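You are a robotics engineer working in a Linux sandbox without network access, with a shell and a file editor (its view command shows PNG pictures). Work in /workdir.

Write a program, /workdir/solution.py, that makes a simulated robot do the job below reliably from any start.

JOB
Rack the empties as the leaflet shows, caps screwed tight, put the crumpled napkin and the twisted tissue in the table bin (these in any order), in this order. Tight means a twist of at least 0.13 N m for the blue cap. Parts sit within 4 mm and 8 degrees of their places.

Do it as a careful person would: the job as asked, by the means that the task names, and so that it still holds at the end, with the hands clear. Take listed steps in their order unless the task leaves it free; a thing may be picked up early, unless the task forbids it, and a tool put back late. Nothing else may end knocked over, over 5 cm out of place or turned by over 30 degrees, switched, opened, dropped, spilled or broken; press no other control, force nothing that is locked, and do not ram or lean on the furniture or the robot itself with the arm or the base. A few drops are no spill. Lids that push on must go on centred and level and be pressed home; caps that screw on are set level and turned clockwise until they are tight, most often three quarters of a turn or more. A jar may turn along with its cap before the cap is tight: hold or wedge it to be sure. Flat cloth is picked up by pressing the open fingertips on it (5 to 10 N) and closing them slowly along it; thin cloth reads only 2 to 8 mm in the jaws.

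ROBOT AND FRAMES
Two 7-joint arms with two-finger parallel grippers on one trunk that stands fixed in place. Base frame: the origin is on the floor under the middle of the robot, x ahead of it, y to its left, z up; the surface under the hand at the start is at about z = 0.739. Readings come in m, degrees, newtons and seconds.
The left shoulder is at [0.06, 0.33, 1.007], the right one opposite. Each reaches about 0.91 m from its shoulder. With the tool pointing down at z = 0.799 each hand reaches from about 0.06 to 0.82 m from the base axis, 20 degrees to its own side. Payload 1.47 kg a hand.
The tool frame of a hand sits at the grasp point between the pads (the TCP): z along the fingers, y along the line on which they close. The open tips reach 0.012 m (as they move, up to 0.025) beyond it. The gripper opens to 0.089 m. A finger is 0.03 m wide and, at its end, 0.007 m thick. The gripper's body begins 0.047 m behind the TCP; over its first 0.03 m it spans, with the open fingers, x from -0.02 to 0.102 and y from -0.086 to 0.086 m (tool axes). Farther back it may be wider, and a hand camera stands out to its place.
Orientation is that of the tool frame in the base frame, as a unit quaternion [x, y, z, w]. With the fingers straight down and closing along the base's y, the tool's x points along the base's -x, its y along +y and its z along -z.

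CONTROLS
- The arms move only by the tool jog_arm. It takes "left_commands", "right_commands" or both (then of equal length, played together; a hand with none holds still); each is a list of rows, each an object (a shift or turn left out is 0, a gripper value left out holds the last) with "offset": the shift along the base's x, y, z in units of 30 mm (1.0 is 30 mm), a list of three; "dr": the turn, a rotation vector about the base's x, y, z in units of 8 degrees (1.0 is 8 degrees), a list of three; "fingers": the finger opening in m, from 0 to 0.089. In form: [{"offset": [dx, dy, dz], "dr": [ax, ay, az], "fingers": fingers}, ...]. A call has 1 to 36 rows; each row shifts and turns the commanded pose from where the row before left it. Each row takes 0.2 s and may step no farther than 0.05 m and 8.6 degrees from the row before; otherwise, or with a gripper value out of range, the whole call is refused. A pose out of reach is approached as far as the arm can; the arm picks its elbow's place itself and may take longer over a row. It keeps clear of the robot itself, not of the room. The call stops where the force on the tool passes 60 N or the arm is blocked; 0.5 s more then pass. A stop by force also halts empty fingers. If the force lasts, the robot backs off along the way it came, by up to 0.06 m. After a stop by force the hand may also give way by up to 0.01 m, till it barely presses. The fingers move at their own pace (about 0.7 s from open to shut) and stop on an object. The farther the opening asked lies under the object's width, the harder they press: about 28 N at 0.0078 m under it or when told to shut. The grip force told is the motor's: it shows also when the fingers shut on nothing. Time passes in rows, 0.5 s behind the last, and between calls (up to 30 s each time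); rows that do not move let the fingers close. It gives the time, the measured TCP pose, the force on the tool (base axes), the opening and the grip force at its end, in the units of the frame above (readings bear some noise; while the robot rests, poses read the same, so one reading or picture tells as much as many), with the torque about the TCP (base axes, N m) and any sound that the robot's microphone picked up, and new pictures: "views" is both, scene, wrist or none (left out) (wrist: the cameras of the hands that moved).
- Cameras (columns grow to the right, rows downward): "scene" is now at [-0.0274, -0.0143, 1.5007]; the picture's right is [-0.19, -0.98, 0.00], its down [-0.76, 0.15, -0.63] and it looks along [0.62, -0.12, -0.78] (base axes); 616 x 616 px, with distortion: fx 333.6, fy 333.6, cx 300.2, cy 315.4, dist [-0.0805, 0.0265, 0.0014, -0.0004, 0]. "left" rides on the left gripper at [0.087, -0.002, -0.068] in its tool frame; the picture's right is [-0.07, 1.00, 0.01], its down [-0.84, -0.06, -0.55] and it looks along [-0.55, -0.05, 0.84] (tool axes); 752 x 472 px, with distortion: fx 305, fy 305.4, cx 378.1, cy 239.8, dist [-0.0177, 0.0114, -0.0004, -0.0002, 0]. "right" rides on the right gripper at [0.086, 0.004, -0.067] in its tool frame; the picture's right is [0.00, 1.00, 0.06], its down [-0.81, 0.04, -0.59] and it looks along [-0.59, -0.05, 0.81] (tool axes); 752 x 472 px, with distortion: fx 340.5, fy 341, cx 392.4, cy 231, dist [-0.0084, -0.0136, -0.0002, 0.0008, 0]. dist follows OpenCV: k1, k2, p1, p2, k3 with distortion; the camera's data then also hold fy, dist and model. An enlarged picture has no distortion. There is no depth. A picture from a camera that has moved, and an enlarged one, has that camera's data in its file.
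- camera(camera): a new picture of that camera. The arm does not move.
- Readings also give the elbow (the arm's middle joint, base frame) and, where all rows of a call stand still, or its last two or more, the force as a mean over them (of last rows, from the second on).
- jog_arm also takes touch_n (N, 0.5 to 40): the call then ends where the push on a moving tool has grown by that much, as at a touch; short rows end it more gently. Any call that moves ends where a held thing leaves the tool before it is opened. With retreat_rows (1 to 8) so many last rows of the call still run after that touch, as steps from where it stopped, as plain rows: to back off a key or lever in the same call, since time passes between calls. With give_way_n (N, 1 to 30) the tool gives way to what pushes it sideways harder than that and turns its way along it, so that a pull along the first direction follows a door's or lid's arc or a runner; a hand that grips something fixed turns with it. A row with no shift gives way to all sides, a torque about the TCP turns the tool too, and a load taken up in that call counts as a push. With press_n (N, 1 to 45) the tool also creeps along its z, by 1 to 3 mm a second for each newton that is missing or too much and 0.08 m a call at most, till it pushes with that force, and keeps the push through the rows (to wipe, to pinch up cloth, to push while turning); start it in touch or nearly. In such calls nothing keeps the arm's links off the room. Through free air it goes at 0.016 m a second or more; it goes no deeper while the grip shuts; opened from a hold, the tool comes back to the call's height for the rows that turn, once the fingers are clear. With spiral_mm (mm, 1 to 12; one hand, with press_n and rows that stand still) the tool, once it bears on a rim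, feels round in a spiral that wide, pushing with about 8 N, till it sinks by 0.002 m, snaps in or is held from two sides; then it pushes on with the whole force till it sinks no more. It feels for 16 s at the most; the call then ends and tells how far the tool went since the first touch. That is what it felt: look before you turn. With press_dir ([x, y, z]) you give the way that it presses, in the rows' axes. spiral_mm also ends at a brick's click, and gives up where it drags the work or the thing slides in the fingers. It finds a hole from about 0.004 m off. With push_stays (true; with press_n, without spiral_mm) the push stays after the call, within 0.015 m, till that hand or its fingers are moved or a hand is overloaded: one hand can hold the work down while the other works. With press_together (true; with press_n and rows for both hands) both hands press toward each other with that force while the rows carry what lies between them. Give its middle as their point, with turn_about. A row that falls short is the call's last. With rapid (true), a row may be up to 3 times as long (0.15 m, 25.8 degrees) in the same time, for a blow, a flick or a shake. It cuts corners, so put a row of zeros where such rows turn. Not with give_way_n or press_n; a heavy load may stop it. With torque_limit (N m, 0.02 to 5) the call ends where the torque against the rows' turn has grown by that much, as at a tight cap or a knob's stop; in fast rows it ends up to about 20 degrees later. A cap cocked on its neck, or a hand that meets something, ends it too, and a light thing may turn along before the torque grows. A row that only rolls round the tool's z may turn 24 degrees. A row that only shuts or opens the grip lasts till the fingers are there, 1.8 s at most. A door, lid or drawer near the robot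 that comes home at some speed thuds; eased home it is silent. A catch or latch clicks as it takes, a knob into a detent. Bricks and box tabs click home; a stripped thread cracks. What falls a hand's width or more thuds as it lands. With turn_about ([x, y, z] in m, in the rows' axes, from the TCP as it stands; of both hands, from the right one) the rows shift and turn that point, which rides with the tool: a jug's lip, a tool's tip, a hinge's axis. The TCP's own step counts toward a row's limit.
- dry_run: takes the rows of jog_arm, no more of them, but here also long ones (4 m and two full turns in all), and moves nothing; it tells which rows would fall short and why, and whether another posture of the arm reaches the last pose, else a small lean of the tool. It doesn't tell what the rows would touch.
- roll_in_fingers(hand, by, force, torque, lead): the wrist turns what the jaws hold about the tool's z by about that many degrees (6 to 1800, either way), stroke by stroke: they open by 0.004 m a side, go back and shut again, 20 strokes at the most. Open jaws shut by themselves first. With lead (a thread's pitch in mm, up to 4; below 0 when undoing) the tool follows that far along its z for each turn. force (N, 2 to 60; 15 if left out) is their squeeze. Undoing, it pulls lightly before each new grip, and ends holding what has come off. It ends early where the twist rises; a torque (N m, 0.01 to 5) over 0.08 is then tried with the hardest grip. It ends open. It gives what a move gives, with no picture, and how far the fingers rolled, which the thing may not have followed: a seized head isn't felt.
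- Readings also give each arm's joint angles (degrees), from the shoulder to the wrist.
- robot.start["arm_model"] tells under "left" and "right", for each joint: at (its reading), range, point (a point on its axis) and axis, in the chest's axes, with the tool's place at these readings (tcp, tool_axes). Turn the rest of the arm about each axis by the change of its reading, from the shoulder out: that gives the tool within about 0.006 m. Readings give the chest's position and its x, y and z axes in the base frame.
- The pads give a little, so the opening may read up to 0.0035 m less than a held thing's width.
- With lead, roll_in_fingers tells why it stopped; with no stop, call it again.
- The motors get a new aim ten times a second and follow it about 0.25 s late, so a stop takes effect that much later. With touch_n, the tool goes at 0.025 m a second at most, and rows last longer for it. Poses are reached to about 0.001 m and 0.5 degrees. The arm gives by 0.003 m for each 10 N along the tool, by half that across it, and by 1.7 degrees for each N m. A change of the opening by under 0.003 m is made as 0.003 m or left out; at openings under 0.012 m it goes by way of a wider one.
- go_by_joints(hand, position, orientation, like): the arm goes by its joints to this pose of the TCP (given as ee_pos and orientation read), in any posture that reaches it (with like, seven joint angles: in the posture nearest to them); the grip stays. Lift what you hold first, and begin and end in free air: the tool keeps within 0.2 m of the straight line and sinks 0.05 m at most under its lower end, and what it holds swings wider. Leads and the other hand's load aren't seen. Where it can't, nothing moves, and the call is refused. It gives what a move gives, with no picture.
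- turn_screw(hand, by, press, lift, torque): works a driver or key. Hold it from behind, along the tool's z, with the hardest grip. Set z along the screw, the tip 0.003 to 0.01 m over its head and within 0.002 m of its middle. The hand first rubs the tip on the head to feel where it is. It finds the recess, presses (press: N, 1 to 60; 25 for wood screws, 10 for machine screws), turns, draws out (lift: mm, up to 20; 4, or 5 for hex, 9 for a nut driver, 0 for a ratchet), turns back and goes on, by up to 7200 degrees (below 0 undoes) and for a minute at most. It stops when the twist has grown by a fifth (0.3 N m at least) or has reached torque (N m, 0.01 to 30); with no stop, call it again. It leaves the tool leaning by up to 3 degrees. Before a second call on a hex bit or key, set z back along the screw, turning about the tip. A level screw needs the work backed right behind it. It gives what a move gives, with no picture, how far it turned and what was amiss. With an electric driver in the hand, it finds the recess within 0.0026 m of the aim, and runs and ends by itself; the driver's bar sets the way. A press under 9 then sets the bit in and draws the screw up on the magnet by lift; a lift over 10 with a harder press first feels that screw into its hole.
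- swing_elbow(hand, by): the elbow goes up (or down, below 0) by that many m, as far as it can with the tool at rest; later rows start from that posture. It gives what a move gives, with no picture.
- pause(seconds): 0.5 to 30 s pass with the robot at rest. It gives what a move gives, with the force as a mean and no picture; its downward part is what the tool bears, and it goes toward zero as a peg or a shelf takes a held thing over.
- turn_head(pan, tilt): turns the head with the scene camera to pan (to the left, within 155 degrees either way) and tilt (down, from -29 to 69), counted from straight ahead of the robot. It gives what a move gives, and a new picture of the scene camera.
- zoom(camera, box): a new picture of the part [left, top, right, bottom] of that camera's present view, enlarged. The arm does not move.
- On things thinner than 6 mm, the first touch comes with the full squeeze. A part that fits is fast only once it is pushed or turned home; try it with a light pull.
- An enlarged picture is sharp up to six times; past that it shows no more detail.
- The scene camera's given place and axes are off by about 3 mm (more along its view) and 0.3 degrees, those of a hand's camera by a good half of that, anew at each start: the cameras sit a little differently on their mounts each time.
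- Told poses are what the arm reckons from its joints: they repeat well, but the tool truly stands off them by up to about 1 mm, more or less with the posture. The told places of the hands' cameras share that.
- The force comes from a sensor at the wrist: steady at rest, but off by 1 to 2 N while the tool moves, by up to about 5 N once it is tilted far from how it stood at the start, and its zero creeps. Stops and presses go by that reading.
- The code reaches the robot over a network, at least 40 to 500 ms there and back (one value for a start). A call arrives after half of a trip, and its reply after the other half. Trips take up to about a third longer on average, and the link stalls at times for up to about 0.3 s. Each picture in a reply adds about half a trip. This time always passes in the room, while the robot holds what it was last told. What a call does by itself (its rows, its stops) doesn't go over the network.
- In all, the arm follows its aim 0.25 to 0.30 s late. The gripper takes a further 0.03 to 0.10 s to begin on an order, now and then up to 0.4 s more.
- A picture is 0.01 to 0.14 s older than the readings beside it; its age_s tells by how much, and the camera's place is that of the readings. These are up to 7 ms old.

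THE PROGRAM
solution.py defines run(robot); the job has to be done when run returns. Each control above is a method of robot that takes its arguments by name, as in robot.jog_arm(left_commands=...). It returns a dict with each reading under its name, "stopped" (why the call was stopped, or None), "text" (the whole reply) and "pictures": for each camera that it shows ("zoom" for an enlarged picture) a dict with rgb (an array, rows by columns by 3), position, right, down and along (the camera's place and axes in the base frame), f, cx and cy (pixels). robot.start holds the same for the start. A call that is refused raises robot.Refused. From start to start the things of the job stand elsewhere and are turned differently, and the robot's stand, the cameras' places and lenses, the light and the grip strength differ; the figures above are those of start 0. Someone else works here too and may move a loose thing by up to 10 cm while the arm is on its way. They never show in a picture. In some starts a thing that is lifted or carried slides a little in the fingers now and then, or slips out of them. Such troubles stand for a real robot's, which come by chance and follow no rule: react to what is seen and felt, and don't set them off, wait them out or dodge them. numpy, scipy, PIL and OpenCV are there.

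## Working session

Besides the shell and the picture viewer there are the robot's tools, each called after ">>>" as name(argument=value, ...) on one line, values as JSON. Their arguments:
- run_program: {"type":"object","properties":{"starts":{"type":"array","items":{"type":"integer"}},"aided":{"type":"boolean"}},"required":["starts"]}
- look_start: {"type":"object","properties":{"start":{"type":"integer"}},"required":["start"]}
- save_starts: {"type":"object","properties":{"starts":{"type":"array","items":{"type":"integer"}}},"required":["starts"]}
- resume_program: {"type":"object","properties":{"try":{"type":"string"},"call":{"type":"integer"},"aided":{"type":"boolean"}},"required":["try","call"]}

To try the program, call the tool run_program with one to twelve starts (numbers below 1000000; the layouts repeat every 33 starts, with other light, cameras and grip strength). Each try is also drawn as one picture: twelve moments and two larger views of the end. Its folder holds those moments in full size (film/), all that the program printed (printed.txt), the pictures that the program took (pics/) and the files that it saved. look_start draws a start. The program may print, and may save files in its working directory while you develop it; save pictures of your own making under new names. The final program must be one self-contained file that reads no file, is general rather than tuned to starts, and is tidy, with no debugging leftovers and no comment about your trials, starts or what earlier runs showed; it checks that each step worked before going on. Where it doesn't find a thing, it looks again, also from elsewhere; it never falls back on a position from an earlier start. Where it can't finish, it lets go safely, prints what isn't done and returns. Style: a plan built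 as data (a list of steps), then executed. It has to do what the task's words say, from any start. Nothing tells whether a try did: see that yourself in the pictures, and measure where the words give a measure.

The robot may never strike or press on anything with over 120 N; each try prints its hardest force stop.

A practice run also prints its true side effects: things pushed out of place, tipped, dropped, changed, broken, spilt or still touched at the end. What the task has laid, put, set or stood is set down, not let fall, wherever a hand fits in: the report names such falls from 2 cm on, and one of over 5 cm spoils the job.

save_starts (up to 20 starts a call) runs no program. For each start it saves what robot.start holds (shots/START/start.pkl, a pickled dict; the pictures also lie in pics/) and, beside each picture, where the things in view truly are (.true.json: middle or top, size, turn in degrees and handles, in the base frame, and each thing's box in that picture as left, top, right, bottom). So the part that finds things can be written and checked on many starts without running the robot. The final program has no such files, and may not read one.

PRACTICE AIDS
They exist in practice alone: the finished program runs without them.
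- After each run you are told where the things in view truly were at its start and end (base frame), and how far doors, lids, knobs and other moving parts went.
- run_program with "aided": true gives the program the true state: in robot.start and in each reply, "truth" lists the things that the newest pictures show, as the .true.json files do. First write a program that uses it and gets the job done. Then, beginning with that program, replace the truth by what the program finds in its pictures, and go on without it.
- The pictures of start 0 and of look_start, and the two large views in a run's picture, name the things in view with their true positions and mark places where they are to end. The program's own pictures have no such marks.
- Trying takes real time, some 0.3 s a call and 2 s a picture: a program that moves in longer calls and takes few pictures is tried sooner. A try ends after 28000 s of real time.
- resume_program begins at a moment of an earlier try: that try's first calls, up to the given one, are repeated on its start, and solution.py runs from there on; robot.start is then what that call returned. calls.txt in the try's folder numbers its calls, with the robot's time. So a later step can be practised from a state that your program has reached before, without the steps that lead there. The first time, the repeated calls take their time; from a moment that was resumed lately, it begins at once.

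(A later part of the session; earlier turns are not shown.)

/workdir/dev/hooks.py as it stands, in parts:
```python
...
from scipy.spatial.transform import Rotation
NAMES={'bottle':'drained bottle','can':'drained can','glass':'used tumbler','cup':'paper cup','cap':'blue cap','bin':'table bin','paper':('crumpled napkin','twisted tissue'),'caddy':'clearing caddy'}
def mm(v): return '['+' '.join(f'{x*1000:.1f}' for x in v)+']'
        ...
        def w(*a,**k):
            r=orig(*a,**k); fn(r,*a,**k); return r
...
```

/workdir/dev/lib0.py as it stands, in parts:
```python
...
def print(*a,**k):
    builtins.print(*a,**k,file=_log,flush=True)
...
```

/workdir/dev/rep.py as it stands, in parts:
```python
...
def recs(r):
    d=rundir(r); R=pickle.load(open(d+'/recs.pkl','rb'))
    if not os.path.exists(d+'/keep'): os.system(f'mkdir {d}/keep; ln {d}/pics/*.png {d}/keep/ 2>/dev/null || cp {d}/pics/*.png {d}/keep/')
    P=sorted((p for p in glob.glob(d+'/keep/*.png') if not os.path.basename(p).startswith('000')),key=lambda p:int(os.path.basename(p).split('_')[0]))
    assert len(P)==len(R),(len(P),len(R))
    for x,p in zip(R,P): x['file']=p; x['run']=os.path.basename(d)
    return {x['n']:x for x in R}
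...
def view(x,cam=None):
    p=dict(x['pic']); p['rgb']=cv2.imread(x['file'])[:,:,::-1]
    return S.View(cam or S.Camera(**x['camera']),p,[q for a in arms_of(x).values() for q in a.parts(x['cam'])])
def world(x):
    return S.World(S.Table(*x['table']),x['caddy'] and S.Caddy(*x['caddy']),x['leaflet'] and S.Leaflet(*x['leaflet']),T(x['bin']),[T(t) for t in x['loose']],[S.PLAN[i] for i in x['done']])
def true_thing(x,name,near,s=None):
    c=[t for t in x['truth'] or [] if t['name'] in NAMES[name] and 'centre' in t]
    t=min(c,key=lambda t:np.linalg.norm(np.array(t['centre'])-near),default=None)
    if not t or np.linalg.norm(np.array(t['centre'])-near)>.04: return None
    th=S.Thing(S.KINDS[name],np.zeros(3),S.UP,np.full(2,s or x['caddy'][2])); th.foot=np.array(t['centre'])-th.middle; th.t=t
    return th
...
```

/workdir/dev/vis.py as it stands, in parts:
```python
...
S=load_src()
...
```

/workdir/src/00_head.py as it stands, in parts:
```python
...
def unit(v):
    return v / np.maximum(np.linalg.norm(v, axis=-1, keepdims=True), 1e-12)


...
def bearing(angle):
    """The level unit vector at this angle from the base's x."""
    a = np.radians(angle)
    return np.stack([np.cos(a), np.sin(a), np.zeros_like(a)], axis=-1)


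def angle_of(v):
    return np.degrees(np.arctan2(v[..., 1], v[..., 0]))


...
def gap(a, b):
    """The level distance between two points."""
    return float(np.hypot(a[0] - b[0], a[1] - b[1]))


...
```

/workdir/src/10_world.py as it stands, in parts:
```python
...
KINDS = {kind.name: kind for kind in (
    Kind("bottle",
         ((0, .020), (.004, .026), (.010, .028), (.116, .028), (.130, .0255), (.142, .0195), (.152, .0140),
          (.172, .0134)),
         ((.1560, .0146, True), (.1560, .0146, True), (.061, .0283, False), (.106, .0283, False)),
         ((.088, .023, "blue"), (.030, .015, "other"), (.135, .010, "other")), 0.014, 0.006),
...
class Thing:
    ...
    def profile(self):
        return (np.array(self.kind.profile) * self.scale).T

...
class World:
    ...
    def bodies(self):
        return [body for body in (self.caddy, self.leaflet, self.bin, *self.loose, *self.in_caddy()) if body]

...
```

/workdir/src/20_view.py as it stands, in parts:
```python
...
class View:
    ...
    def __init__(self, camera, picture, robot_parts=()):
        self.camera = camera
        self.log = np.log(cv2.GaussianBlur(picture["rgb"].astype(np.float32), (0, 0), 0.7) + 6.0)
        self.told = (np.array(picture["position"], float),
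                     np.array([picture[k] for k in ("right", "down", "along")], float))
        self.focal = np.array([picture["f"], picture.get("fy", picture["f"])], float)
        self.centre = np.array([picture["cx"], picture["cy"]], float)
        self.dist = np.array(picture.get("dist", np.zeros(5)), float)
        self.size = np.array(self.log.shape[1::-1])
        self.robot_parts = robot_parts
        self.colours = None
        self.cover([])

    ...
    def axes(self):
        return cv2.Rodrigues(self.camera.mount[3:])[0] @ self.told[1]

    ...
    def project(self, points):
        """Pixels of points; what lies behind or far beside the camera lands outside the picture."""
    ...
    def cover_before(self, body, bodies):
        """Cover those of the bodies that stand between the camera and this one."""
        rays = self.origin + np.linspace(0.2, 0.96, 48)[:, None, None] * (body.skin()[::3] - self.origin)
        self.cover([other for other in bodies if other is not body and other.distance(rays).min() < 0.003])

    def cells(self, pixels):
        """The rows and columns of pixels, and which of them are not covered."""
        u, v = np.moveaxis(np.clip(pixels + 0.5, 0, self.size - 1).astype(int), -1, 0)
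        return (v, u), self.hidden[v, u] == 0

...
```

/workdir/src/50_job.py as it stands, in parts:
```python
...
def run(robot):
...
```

View /workdir/out/a.png

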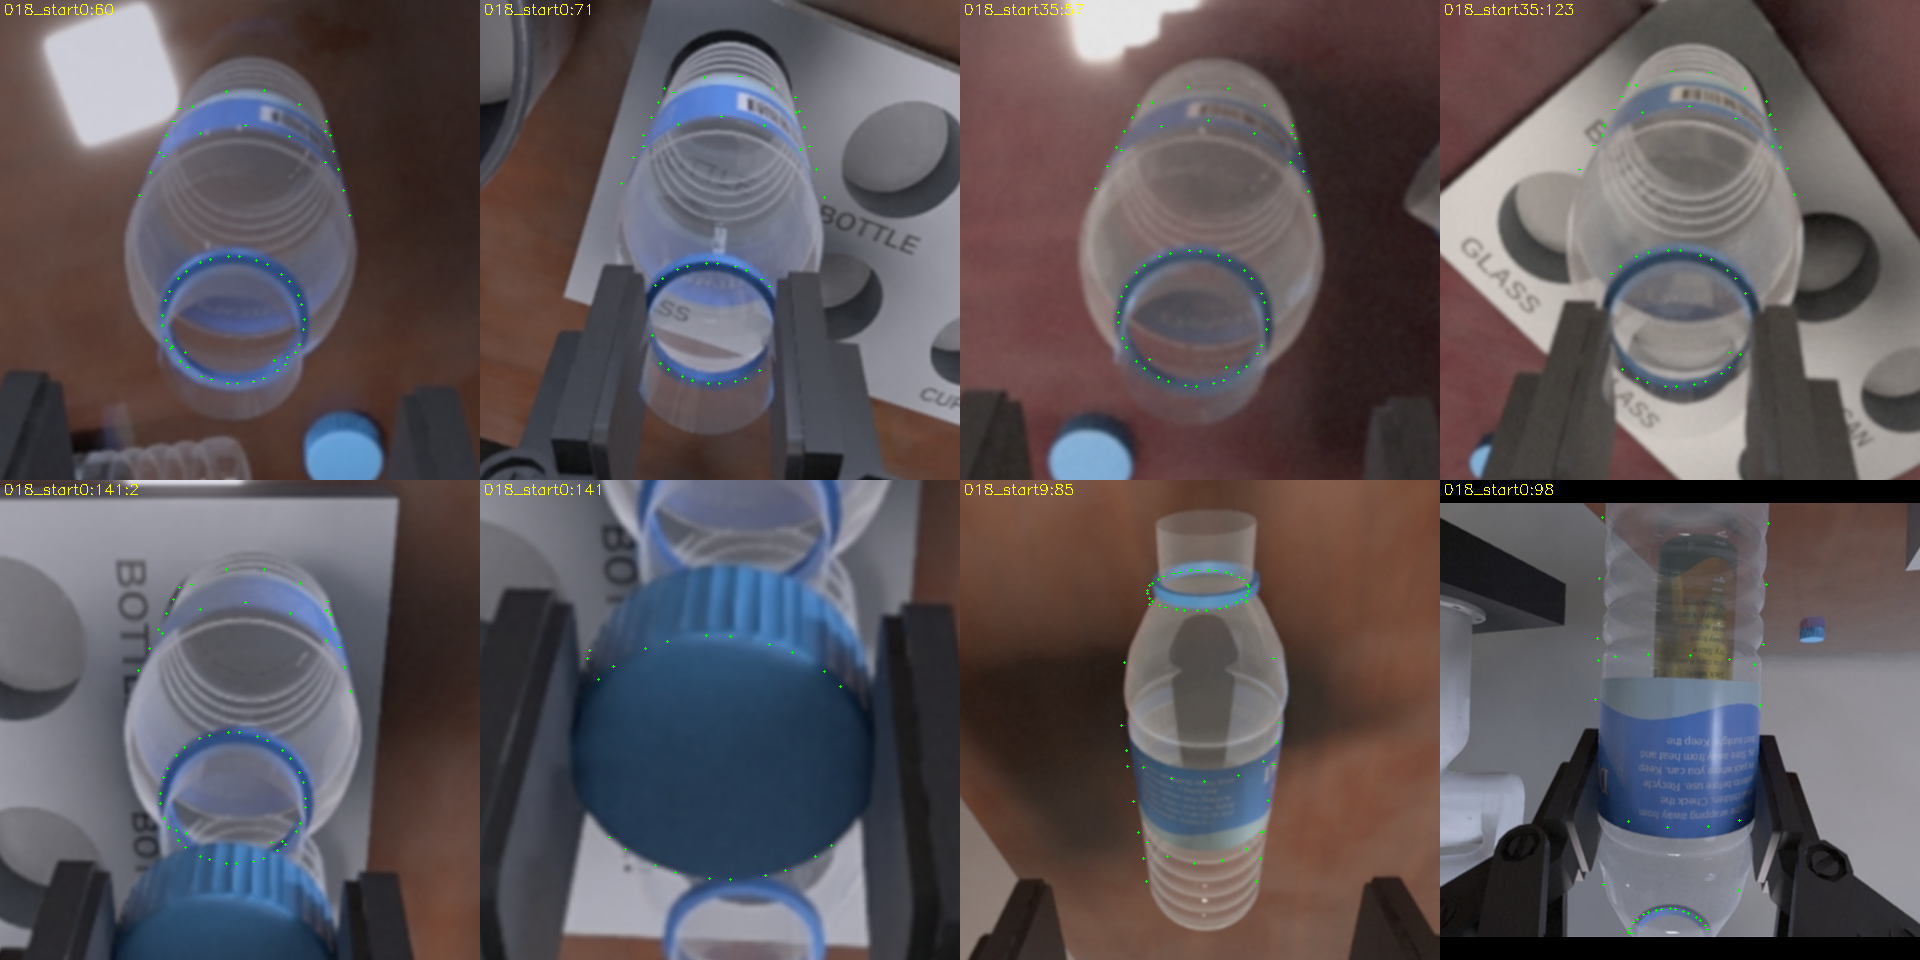

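```bash
cd /workdir/dev && cat > learn.py <<'E'
from rep import *
name=sys.argv[1]; runs=sys.argv[2:]
K=S.KINDS[name]; H=K.profile[-1][0]; Rm=max(p[1] for p in K.profile)
hs=np.arange(-.006,H+.006,.0005 if H>.03 else .0002); rs=np.arange(Rm-(.02 if name!='cap' else .008),Rm+.004,.00025 if H>.03 else .000125)
acc=np.zeros((2,5,len(hs),len(rs))); cnt=np.zeros((2,1,len(hs),len(rs))); seen=set(); n=0
for r in runs:
    R=recs(r); 
    for x in R.values():
        if not x['done'] or not x['truth']: continue
        for t in x['truth']:
            if t['name'] not in NAMES[name] or t.get('tilt')!=0 or 'centre' not in t: continue
            key=(r,tuple(t['centre']),tuple(np.round(x['pic']['position'],2)),round(x['pic']['f'],-2))
            if key in seen: continue
            seen.add(key); s=[u['size'][2]/.172 for y in R.values() for u in y['truth'] or [] if u['name']=='drained bottle' and 'size' in u][0]
            th=true_thing(x,name,np.array(t['centre']),s)
            if x['pic']['f']/np.linalg.norm(th.middle-x['pic']['position'])<1000 or x['cam']=='scene': continue
            v=view(x); w=world(x); v.cover_before(th,[b for b in w.bodies() if not(isinstance(b,S.Thing) and S.gap(b.middle,th.middle)<.02)])
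            az=S.angle_of(v.origin-th.foot); n+=1
            for half,a0 in enumerate((az,az+180)):
                sp=S.bearing(a0+np.linspace(-75,75,11)); P=th.foot+s*(hs[:,None,None,None]*S.UP+rs[:,None,None]*sp)
                px=v.project(P); run=S.unit(v.project(P+1e-3*np.cross(S.UP,sp))-px); nrm=-run[...,::-1]*[1,-1]; ok=v.cells(px)[1]
                d=np.maximum(1,.001*v.focal[0]/((P-v.origin)@v.axes[2]))[...,None]
                g=lambda k:cv2.remap(v.log,(px+k*nrm).reshape(len(hs),-1,2).astype(np.float32),None,cv2.INTER_LINEAR).reshape(*px.shape[:-1],3)
                c=g(0); step=g(1)-g(-1); ridge=c-(g(2)+g(-2))/2; wide=c-(g(2*d)+g(-2*d))/2; B=np.array([-1,0,1.])
                F=np.clip(np.array([ridge.mean(-1)*2,step.mean(-1),wide@B/2,step@B,np.sqrt((step**2+ridge**2).mean(-1))]),-.3,.3)
                acc[half]+=(F*ok).sum(-1); cnt[half]+=ok.sum(-1)
M=acc/np.maximum(cnt,1); print(n,'views'); np.savez(f'/workdir/out/learn_{name}.npz',M=M,hs=hs,rs=rs)
k=900//len(hs); k=min(k,5); ims=[]
for f,fn in enumerate(('ridge','step out','blue band','blue step','any')):
    for half in (0,1):
        m=np.clip(M[half,f][::-1]/.2,-1,1); im=(255*np.stack([1-np.maximum(m,0),1-abs(m),1+np.minimum(m,0)],-1)).astype(np.uint8); im=cv2.resize(im,(len(rs)*2,len(hs)*k),interpolation=cv2.INTER_NEAREST)
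        pr=np.array(K.profile); cv2.polylines(im,[np.stack([(pr[:,1]-rs[0])/(rs[1]-rs[0])*2,(hs[-1]-pr[:,0])/(hs[1]-hs[0])*k],-1).astype(np.int32)],False,(0,160,0))
        for h in np.arange(0,H+.001,.01): cv2.putText(im,f'{h*1000:.0f}-',(0,int((hs[-1]-h)/(hs[1]-hs[0])*k)+4),0,.35,(0,0,0))
        cv2.putText(im,fn+(' near',' far')[half],(30,10),0,.4,(0,0,0)); im[:,-1]=0; ims.append(im)
cv2.imwrite(f'/workdir/out/learn_{name}.png',np.hstack(ims))
E
time python3 learn.py bottle 018_start0 018_start35 018_start9
```

```text
166 views
real	0m44.407s
user	0m47.304s
sys	0m1.058s
```

View /workdir/out/learn_bottle.png

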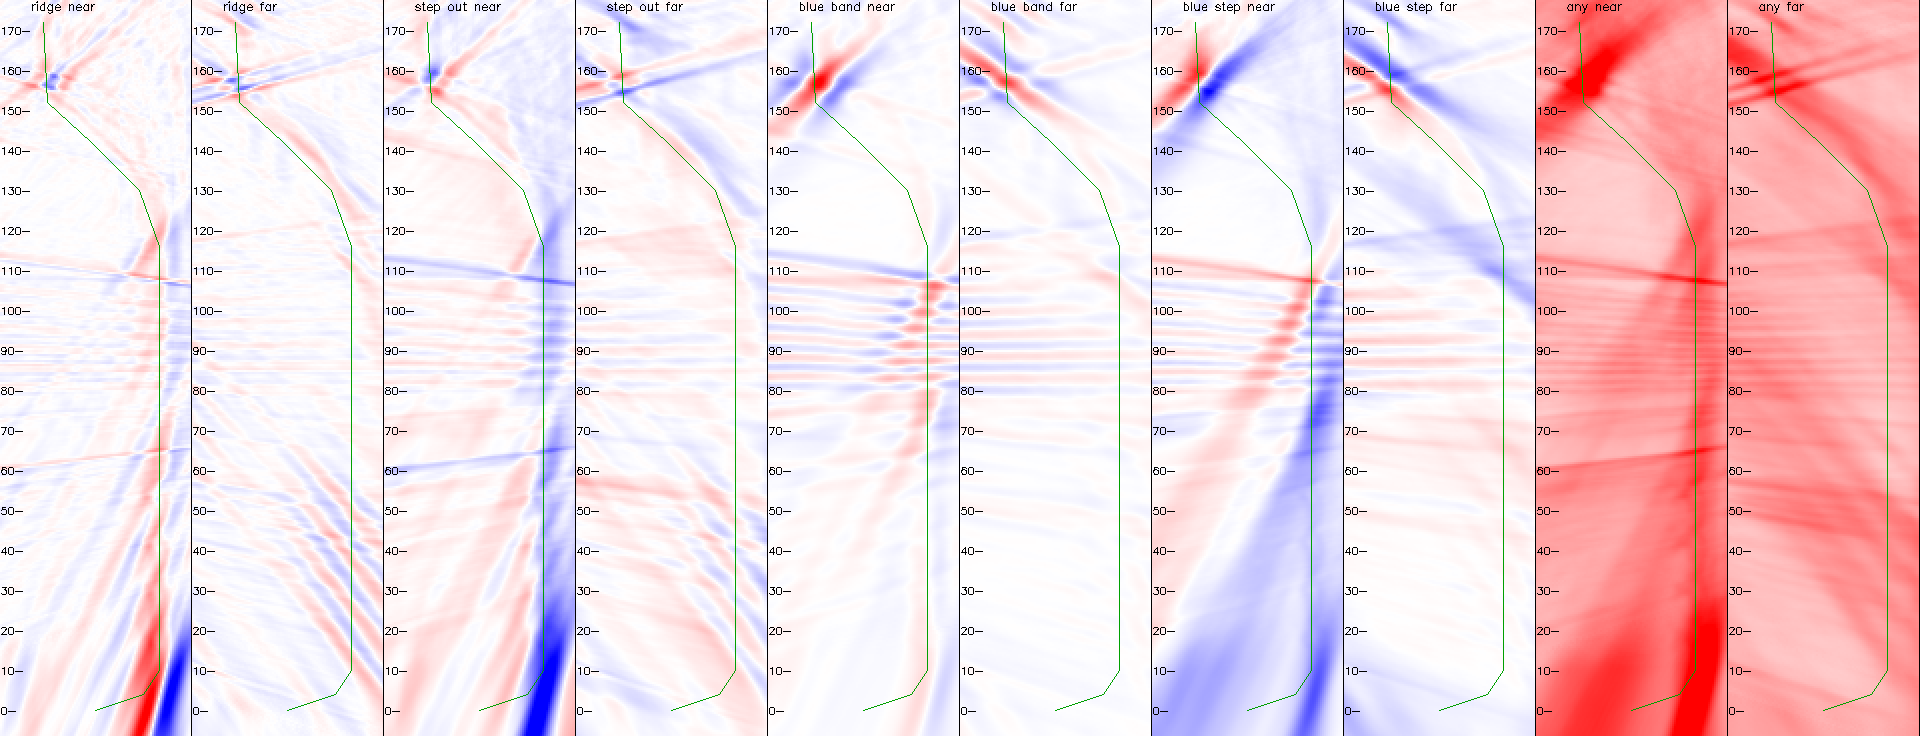

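```bash
cd /workdir && ls && wc -l src/*.py && cat dev/flags && ls runs
```

```text
dev
out
pics
runs
shots
solution.py
src
start0
   74 src/00_head.py
   31 src/05_steps.py
  284 src/10_world.py
   90 src/15_hand.py
  181 src/20_view.py
  192 src/25_find.py
   74 src/27_stock.py
  344 src/30_plan.py
  134 src/40_arms.py
  452 src/50_job.py
 1856 total
lenient
002_start0
003_start0
004_start0
005_start0
006_start0
007_start0
008_start0
009_start0
010_start0
011_start0
011_start13
013_start13
013_start42
014_start2
014_start33
014_start34
014_start36
014_start38
014_start39
014_start41
014_start43
014_start45
014_start7
014_start70
014_start77
015_start16
015_start47
015_start48
015_start50
015_start52
015_start84
016_start0
017_start0
018_start0
018_start35
018_start9
```

```bash
cd /workdir && cat src/00_head.py src/05_steps.py src/10_world.py src/15_hand.py
```

```text
"""Clear the table: rack the empties as the leaflet shows, cap the bottles, bin the waste paper.

A hand's pose is written (x, y, z, yaw, tilt): the fingers always close along a level line, yaw is
the bearing of the hand's camera side and a positive tilt raises that side. Lengths are in metres,
angles in degrees.
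"""
from collections import Counter
from dataclasses import dataclass, field, replace
from functools import lru_cache, partial
from itertools import product

import cv2
import numpy as np
from scipy import ndimage
from scipy.optimize import least_squares
from scipy.sparse.csgraph import dijkstra
from scipy.spatial.transform import Rotation

UP = np.array([0.0, 0.0, 1.0])
SIDES = ("left", "right")
ROUGH_LEVEL = 0.739     # of the table, as the task tells it; the true level is seen and felt
ALL_ROUND = np.arange(-180.0, 180.0, 10.0)


class Setback(Exception):
    """A step went wrong in a way that a fresh look and another attempt may mend."""


def unit(v):
    return v / np.maximum(np.linalg.norm(v, axis=-1, keepdims=True), 1e-12)


def dot(a, b):
    return np.sum(a * b, axis=-1)


def bearing(angle):
    """The level unit vector at this angle from the base's x."""
    a = np.radians(angle)
    return np.stack([np.cos(a), np.sin(a), np.zeros_like(a)], axis=-1)


def angle_of(v):
    return np.degrees(np.arctan2(v[..., 1], v[..., 0]))


def wrap(angle):
    return (angle + 180.0) % 360.0 - 180.0


def gap(a, b):
    """The level distance between two points."""
    return float(np.hypot(a[0] - b[0], a[1] - b[1]))


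def tool_axes(yaw, tilt):
    """The tool's x, y and z as the columns of a matrix."""
    yaw, tilt = np.broadcast_arrays(np.asarray(yaw, float), np.asarray(tilt, float))
    out, t = bearing(yaw), np.radians(tilt)[..., None]
    return np.stack([out * np.cos(t) + UP * np.sin(t), bearing(yaw - 90.0),
                     out * np.sin(t) - UP * np.cos(t)], axis=-1)


def raised(pose, rise):
    return pose + [0, 0, rise, 0, 0]


def between(a, b, step, turn):
    """Poses from just after a up to b, at most a step and a turn apart."""
    d = np.asarray(b) - a
    n = int(np.ceil(max(np.linalg.norm(d[:3]) / step, np.hypot(d[3], d[4]) / turn, 1.0)))
    return a + d * (np.arange(1, n + 1) / n)[:, None]


# ---------------------------------------------------------------------------------------------
# The plan
# ---------------------------------------------------------------------------------------------

@dataclass(frozen=True, eq=False)
class Step:
    action: str         # the method of Job that carries it out
    thing: str = None
    hole: str = None    # of the caddy, as seen by one who reads the leaflet

    def __str__(self):
        return " ".join(filter(None, (self.action.replace("_", " "), self.thing, self.hole and f"({self.hole})")))


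PLAN = [
    Step("get_bearings"),
    Step("free_the_hemmed_in"),
    Step("rack", "bottle", "back left"),
    Step("rack", "bottle", "back middle"),
    Step("screw_on", "cap", "back left"),
    Step("screw_on", "cap", "back middle"),
    Step("rack", "can", "back right"),
    Step("rack", "glass", "front left"),
    Step("rack", "glass", "front middle"),
    Step("rack", "cup", "front right"),
    Step("throw_away", "paper"),
    Step("throw_away", "paper"),
    Step("look_it_over"),
]


# ---------------------------------------------------------------------------------------------
# The things of the job
# ---------------------------------------------------------------------------------------------

@dataclass(frozen=True)
class Kind:
    """A round thing at scale 1: its shape, its looks and how it is held."""
    name: str
    profile: tuple      # (height, radius) from the foot up
    rings: tuple        # edges round it: (height, radius, seen all round)
    patches: tuple      # level discs of one colour: (height, radius, colour)
    bite: float = 0.0   # how far below the top the fingertips reach
    squeeze: float = 0.0


KINDS = {kind.name: kind for kind in (
    Kind("bottle",
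         ((0, .020), (.004, .026), (.010, .028), (.116, .028), (.130, .0255), (.142, .0195), (.152, .0140),
          (.172, .0134)),
         ((.1560, .0146, True), (.1560, .0146, True), (.061, .0283, False), (.106, .0283, False)),
         ((.088, .023, "blue"), (.030, .015, "other"), (.135, .010, "other")), 0.014, 0.006),
    Kind("can", ((0, .022), (.005, .0263), (.120, .0263), (.134, .0222)),
         ((.134, .0218, True), (.134, .0218, True), (.003, .0245, False)),
         ((.065, .012, "yellow"), (.134, .014, "other")), 0.028, 0.006),
    Kind("glass", ((0, .0255), (.088, .029)),
         ((.088, .0283, True), (.088, .0283, True), (.010, .0228, True), (0, .0255, False)),
         ((.050, .015, "other"), (.010, .015, "amber"), (.080, .018, "other")), 0.025, 0.003),
    Kind("cup", ((0, .022), (.069, .0277), (.072, .029)),
         ((.0712, .0284, True), (.0712, .0284, True), (.0712, .0284, True)),
         ((.072, .024, "pale"),), 0.022, 0.007),
    Kind("cap", ((0, .0163), (.015, .0163)),
         ((.015, .0160, True), (.015, .0160, True)),
         ((.015, .012, "blue"),), 0.012, 0.012),
    Kind("bin", ((0, .057), (.124, .067), (.130, .070)),
         ((.128, .0680, True), (.128, .0680, True), (0, .057, False)),
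         ((.130, .050, "dark"), (.065, .040, "dark"))),
    Kind("paper", ((0, .6), (.2, 1), (.8, 1), (1, .6)), (), ()),
)}
CAP_SET, CAP_SEATED = 0.009, 0.0125     # how far a cap reaches down over the neck: set on, and tight
PAPER_MIDDLE = 0.015                    # the height of a paper's middle above the table
PAPER_PINCH = 0.012                     # the opening that holds a paper


@dataclass(eq=False)
class Thing:
    kind: Kind
    foot: np.ndarray        # the middle of its underside
    axis: np.ndarray        # from the foot to the top
    scale: np.ndarray       # along the axis, and across it

    @property
    def profile(self):
        return (np.array(self.kind.profile) * self.scale).T

    @property
    def height(self):
        return self.profile[0, -1]

    @property
    def middle(self):
        return self.at(self.height / 2)

    @property
    def upright(self):
        return self.axis[2] > 0.9

    @property
    def toppled(self):
        return not self.upright and self.kind.name != "paper"

    def set_down(self, spot, yaw=0.0):
        """The thing standing on a spot; a paper lies there, along this bearing."""
        if self.kind.name == "paper":
            return replace(self, foot=spot + PAPER_MIDDLE * UP - bearing(yaw) * self.height / 2, axis=bearing(yaw))
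        return replace(self, foot=spot, axis=UP)

    def at(self, height):
        return self.foot + height * self.axis

    def radius(self, height):
        return np.interp(height, *self.profile)

    def skin(self, levels=9):
        """Points all over its surface."""
        heights = np.union1d(np.linspace(0, self.height, levels), self.profile[0])[:, None, None]
        one = unit(np.cross(self.axis, [0.6, 0.0, 0.8]))
        turn = np.linspace(0, 2 * np.pi, 16, endpoint=False)[:, None]
        spokes = np.cos(turn) * one + np.sin(turn) * np.cross(self.axis, one)
        return (self.at(heights) + self.radius(heights) * spokes).reshape(-1, 3)

    def distance(self, points):
        """How far points lie outside it."""
        along = (points - self.foot) @ self.axis
        beside = np.linalg.norm(points - self.at(along[..., None]), axis=-1) - self.radius(along)
        if self.kind.name == "bin":
            beside = np.maximum(beside, np.minimum(-beside - 0.007, 1.0) * (along > 0.01))
        return outside(beside, np.maximum(-along, along - self.height))

    def outline(self, eye):
        """Points on the edges that an eye sees, the edges' directions and which of them face it.

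        The foot and the axis may hold many poses at once.
        """
        foot, axis = self.foot[..., None, :], self.axis[..., None, :]
        rise = dot(eye - foot, axis)
        out = eye - foot - rise[..., None] * axis
        span, out = np.linalg.norm(out, axis=-1), unit(out)
        rings = np.repeat(np.array(self.kind.rings, float), 16, axis=0)
        sides = np.repeat(np.linspace(0.08, 0.88, 8) * self.height, 2)
        height = np.concatenate([rings[:, 0] * self.scale[0], sides])
        radius = np.concatenate([rings[:, 1] * self.scale[1], self.radius(sides)])
        slope = (self.radius(height + 0.001) - self.radius(height - 0.001)) / 0.002
        index = np.arange(len(height))
        ring = index < len(rings)
        grazing = (radius + slope * (rise - height) * ~ring) / np.maximum(span, 1e-6)
        turn = np.where(ring, (index + 0.38 * (index // 16)) * np.pi / 8,
                        np.arccos(np.clip(grazing, -1, 1)) * (-1) ** index)
        spoke = np.cos(turn)[..., None] * out + np.sin(turn)[..., None] * np.cross(axis, out)
        direction = np.where(ring[:, None], np.cross(axis, spoke), axis + slope[:, None] * spoke)
        facing = np.where(ring, (np.resize(rings[:, 2], len(ring)) > 0) | (np.cos(turn) > grazing + 0.1),
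                          np.abs(grazing) < 0.9)
        return foot + height[:, None] * axis + radius[:, None] * spoke, direction, facing


def carried(load, place, axes):
    """A load, which is a thing given in the tool frame, in the base frame."""
    return replace(load, foot=place + load.foot @ axes.T, axis=load.axis @ axes.T)


def as_load(thing, place, axes):
    return replace(thing, foot=(thing.foot - place) @ axes, axis=thing.axis @ axes)


def outside(*beyond):
    """The distance from a body, given how far points lie beyond each pair of its faces."""
    beyond = np.array(np.broadcast_arrays(*beyond))
    return np.linalg.norm(np.maximum(beyond, 0), axis=0) + np.minimum(beyond.max(0), 0)


def border(corners, count):
    """Points along the sides of a polygon, and the sides' directions."""
    corners = np.asarray(corners, float)
    sides = np.roll(corners, -1, axis=0) - corners
    points = corners[:, None] + np.linspace(0.06, 0.94, count)[:, None] * sides[:, None]
    return points.reshape(-1, 3), np.repeat(unit(sides), count, axis=0)


@dataclass(eq=False)
class Fixture:
    """Something that stands on the table and faces the robot. Its own axes run right, back and up."""
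    place: np.ndarray
    yaw: float              # the bearing of its back
    scale: float = 1.0

    def point(self, local):
        """Base coordinates of its own; the place and the yaw may hold many poses at once."""
        right, back, up = np.moveaxis(np.asarray(local, float) * self.scale, -1, 0)[..., None]
        place, yaw = self.place, np.asarray(self.yaw)
        if yaw.ndim:
            place, yaw = place[:, None], yaw[:, None]
        return place + right * bearing(yaw - 90) + back * bearing(yaw) + up * UP

    def local(self, points):
        return [(points - self.place) @ axis for axis in (bearing(self.yaw - 90), bearing(self.yaw), UP)]

    def outline(self, eye):
        """Its edges, run so that the brighter side lies on their left."""
        points, directions = self.edges()
        start = self.point(points)
        return start, self.point(points + directions) - start, np.ones(len(points), bool)


class Caddy(Fixture):
    HALF = np.array([0.135, 0.090])
    TOP, FLOOR = 0.040, 0.006
    HOLES = {"back left": (-.09, .045, .0293), "back middle": (0, .045, .0293), "back right": (.09, .045, .0278),
             "front left": (-.09, -.038, .0280), "front middle": (0, -.038, .0280), "front right": (.09, -.038, .0260)}

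    def hole(self, name):
        """The middle of a hole's floor."""
        return self.point([*self.HOLES[name][:2], self.FLOOR])

    def face(self, margin=0.0):
        return [(*(self.HALF + margin) * corner, self.TOP) for corner in ((-1, -1), (1, -1), (1, 1), (-1, 1))]

    def edges(self):
        turn = np.arange(0.0, 360.0, 10.0)
        rims = [([u, v, self.TOP] + r * bearing(turn), bearing(turn - 90)) for u, v, r in self.HOLES.values()]
        return [np.vstack(part) for part in zip(border(self.face(), 16), *rims)]

    def patches(self):
        """Points that look pale, and points that do not."""
        webs = [(u, v, self.TOP) for u in (-.045, .045) for v in (-.04, 0, .04)]
        holes = np.array([(u, v + 0.012, self.TOP) for u, v, _ in self.HOLES.values()])
        return np.vstack([webs, border(self.face(-0.012), 3)[0]]), np.vstack([holes, border(self.face(0.015), 4)[0]])

    def skin(self):
        top = np.array(self.face())
        return self.point(np.vstack([top, top * [1, 1, 0]]))

    def distance(self, points):
        right, back, up = self.local(points)
        half = self.HALF * self.scale
        return outside(np.abs(right) - half[0], np.abs(back) - half[1], up - self.TOP * self.scale)


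class Leaflet(Fixture):
    """A board that leans back. Its place is the middle of its lower edge."""
    HALF, RIDGE, TOP, DEPTH = 0.210, 0.142, 0.268, 0.195

    def face(self, margin=0.0):
        half, low, high = self.HALF + margin, -margin / self.TOP, 1 + margin / self.TOP
        return [(u, self.RIDGE * k, self.TOP * k) for u, k in ((-half, low), (half, low), (half, high), (-half, high))]

    def edges(self):
        return border(self.face(), 24)

    def patches(self):
        return border(self.face(-0.02), 5)[0], border(self.face(0.02), 5)[0]

    def skin(self):
        return self.point([*self.face(), (-self.HALF, self.DEPTH, 0), (self.HALF, self.DEPTH, 0)])

    def distance(self, points):
        right, back, up = (v / self.scale for v in self.local(points))
        before = (up * self.RIDGE - back * self.TOP) / np.hypot(self.TOP, self.RIDGE)
        return outside(np.abs(right) - self.HALF, np.max([before, up - self.TOP, back - self.DEPTH], axis=0)) * self.scale


@dataclass
class Table:
    WIDTH = 1.29
    centre: np.ndarray
    yaw: float
    half: np.ndarray

    def point(self, deep, wide):
        """The point of the top at these fractions (-1 to 1) away from the robot and to the left."""
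        deep, wide = np.broadcast_arrays(np.asarray(deep, float), np.asarray(wide, float))
        return (self.centre + deep[..., None] * self.half[0] * bearing(self.yaw)
                + wide[..., None] * self.half[1] * bearing(self.yaw + 90))

    def grid(self, step):
        deep, wide = (np.arange(-1, 1, step / half) for half in self.half)
        return self.point(deep[:, None], wide[None, :])

    def distance(self, points):
        """How far points lie from the wall that stands at the table's right end."""
        return (points - self.centre) @ bearing(self.yaw + 90) + self.half[1]


@dataclass
class World:
    """What is known of the table and all that is on it."""
    table: Table
    caddy: Caddy = None
    leaflet: Leaflet = None
    bin: Thing = None
    loose: list = field(default_factory=list)
    done: list = field(default_factory=list)        # steps of the plan

    @property
    def level(self):
        return self.table.centre[2]

    def racked(self, step):
        """The thing of a step as it sits when the step is done."""
        thing = Thing(KINDS[step.thing], self.caddy.hole(step.hole), UP, np.full(2, self.caddy.scale))
        if step.thing == "cap":
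            thing.foot = thing.at((KINDS["bottle"].profile[-1][0] - CAP_SEATED) * self.caddy.scale)
        return thing

    def in_caddy(self):
        return [self.racked(step) for step in self.done if step.hole]

    def bodies(self):
        return [body for body in (self.caddy, self.leaflet, self.bin, *self.loose, *self.in_caddy()) if body]

    def missing(self):
        """How many things of each name the open steps need that are not known to lie on the table."""
        needed = Counter(step.thing for step in PLAN if step.thing and step not in self.done)
        return needed - Counter(thing.kind.name for thing in self.loose)


# ---------------------------------------------------------------------------------------------
# The shape and reach of the arms
# ---------------------------------------------------------------------------------------------

SHOULDER = {"left": np.array([0.06, 0.33, 1.007]), "right": np.array([0.06, -0.33, 1.007])}
WIDE_OPEN = 0.088


def fingertip(opening):
    """How far the fingertips reach beyond the TCP."""
    return 0.055 * np.sqrt(1 - ((opening / 2 - 0.0088) / 0.055) ** 2) - 0.030


def hand_parts(opening):
    """Convex parts of a hand in its tool frame, each a stack of sections (z, x from, x to, y from, y to)."""
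    tip, pad = fingertip(opening), opening / 2
    knee_y = np.interp(opening, [0, 0.04, 0.066, 0.089], [0.052, 0.071, 0.080, 0.086])
    knee_z = np.interp(opening, [0, 0.04, 0.066, 0.089], [-0.043, -0.053, -0.060, -0.069])
    finger = [
        [(tip, -.016, .016, pad, pad + .007), (tip - .015, -.016, .016, pad, pad + .014),
         (tip - .055, -.016, .016, pad, pad + .020)],
        [(tip - .042, -.010, .010, pad + .005, pad + .020), (knee_z, -.010, .010, pad, knee_y),
         (-.095, -.010, .010, .020, .052)],
    ]
    body = [
        [(-.047, -.023, .023, -.030, .030), (-.075, -.026, .026, -.052, .052), (-.140, -.037, .037, -.052, .052)],
        [(-.062, .070, .113, -.020, .020), (-.110, .070, .113, -.020, .020), (-.140, .030, .050, -.020, .020)],
        [(-.092, -.058, -.030, -.020, .020), (-.126, -.058, -.030, -.020, .020)],
        [(-.140, -.042, .042, -.042, .042), (-.300, -.045, .045, -.045, .045)],
    ]
    mirrored = [[(z, x0, x1, -y1, -y0) for z, x0, x1, y0, y1 in part] for part in finger]
    return [np.array(part) for part in (finger[0], mirrored[0], finger[1], mirrored[1], *body)]


def corners_of(part):
    return np.array([(x, y, z) for z, x0, x1, y0, y1 in part for x in (x0, x1) for y in (y0, y1)])


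def surface_of(part):
    """Points all over a part, the closer together the nearer it is to the fingertips."""
    step = 0.011 if part[0, 0] > -0.1 else 0.03

    def spread(a, b):
        return np.linspace(a, b, int(abs(b - a) / step) + 2)

    levels = np.unique(np.concatenate([spread(a, b) for a, b in zip(part[:, 0], part[1:, 0])]))
    points = []
    for z in levels:
        x0, x1, y0, y1 = (np.interp(-z, -part[:, 0], side) for side in part.T[1:])
        points += [(x, y, z) for x in spread(x0, x1) for y in spread(y0, y1)
                   if z == levels[-1] or x in (x0, x1) or y in (y0, y1)]
    return np.array(points)


@lru_cache(maxsize=None)
def hand_points(millimetres):
    """Points on the two fingers, and on the rest of the hand, at this opening."""
    clouds = [surface_of(part) for part in hand_parts(millimetres / 1000)]
    return np.vstack(clouds[:2]), np.vstack(clouds[2:])


def to_base(poses, points):
    """Points of the tool frame in the base frame, for one pose or many."""
    return poses[..., None, :3] + points @ np.swapaxes(tool_axes(poses[..., 3], poses[..., 4]), -1, -2)


def posture(side, poses):
    """For the elbow-up arm at these poses: its slack in reaching them, the last joint's roll, elbow and wrist."""
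    upper, lower = 0.2977, 0.3512
    axes = tool_axes(poses[..., 3], poses[..., 4])
    along, target = axes[..., 2], poses[..., :3] - SHOULDER[side]
    forearm = ahead = unit(target * [1, 1, 0])
    for _ in range(8):
        offset = unit(forearm - along * dot(forearm, along)[..., None])
        wrist = target - 0.247 * along - 0.076 * offset
        span = np.linalg.norm(wrist, axis=-1, keepdims=True)
        reach, out = np.clip(span, 0.1, upper + lower - 1e-4), unit(wrist * [1, 1, 0])
        bend = np.arccos((lower ** 2 + reach ** 2 - upper ** 2) / (2 * lower * reach))
        slope = np.arccos(wrist[..., 2:] / span) + bend
        forearm = out * np.sin(slope + 0.2225) + UP * np.cos(slope + 0.2225)
    guess = poses[..., 3] - angle_of(target)
    roll = np.degrees(np.arctan2(dot(np.cross(axes[..., 0], offset), along), dot(offset, axes[..., 0])))
    roll = guess + wrap(roll - guess)
    slack = np.min([0.632 - span[..., 0], span[..., 0] - 0.27, dot(wrist, ahead) - 0.04,
                    (156 - np.abs(roll)) / 1000, (60 - np.abs(roll - guess)) / 1000,
                    (0.97 - dot(forearm, along)) / 2], axis=0)
    wrist = wrist + SHOULDER[side]
    return slack, roll, wrist - lower * (out * np.sin(slope) + UP * np.cos(slope)), wrist
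```

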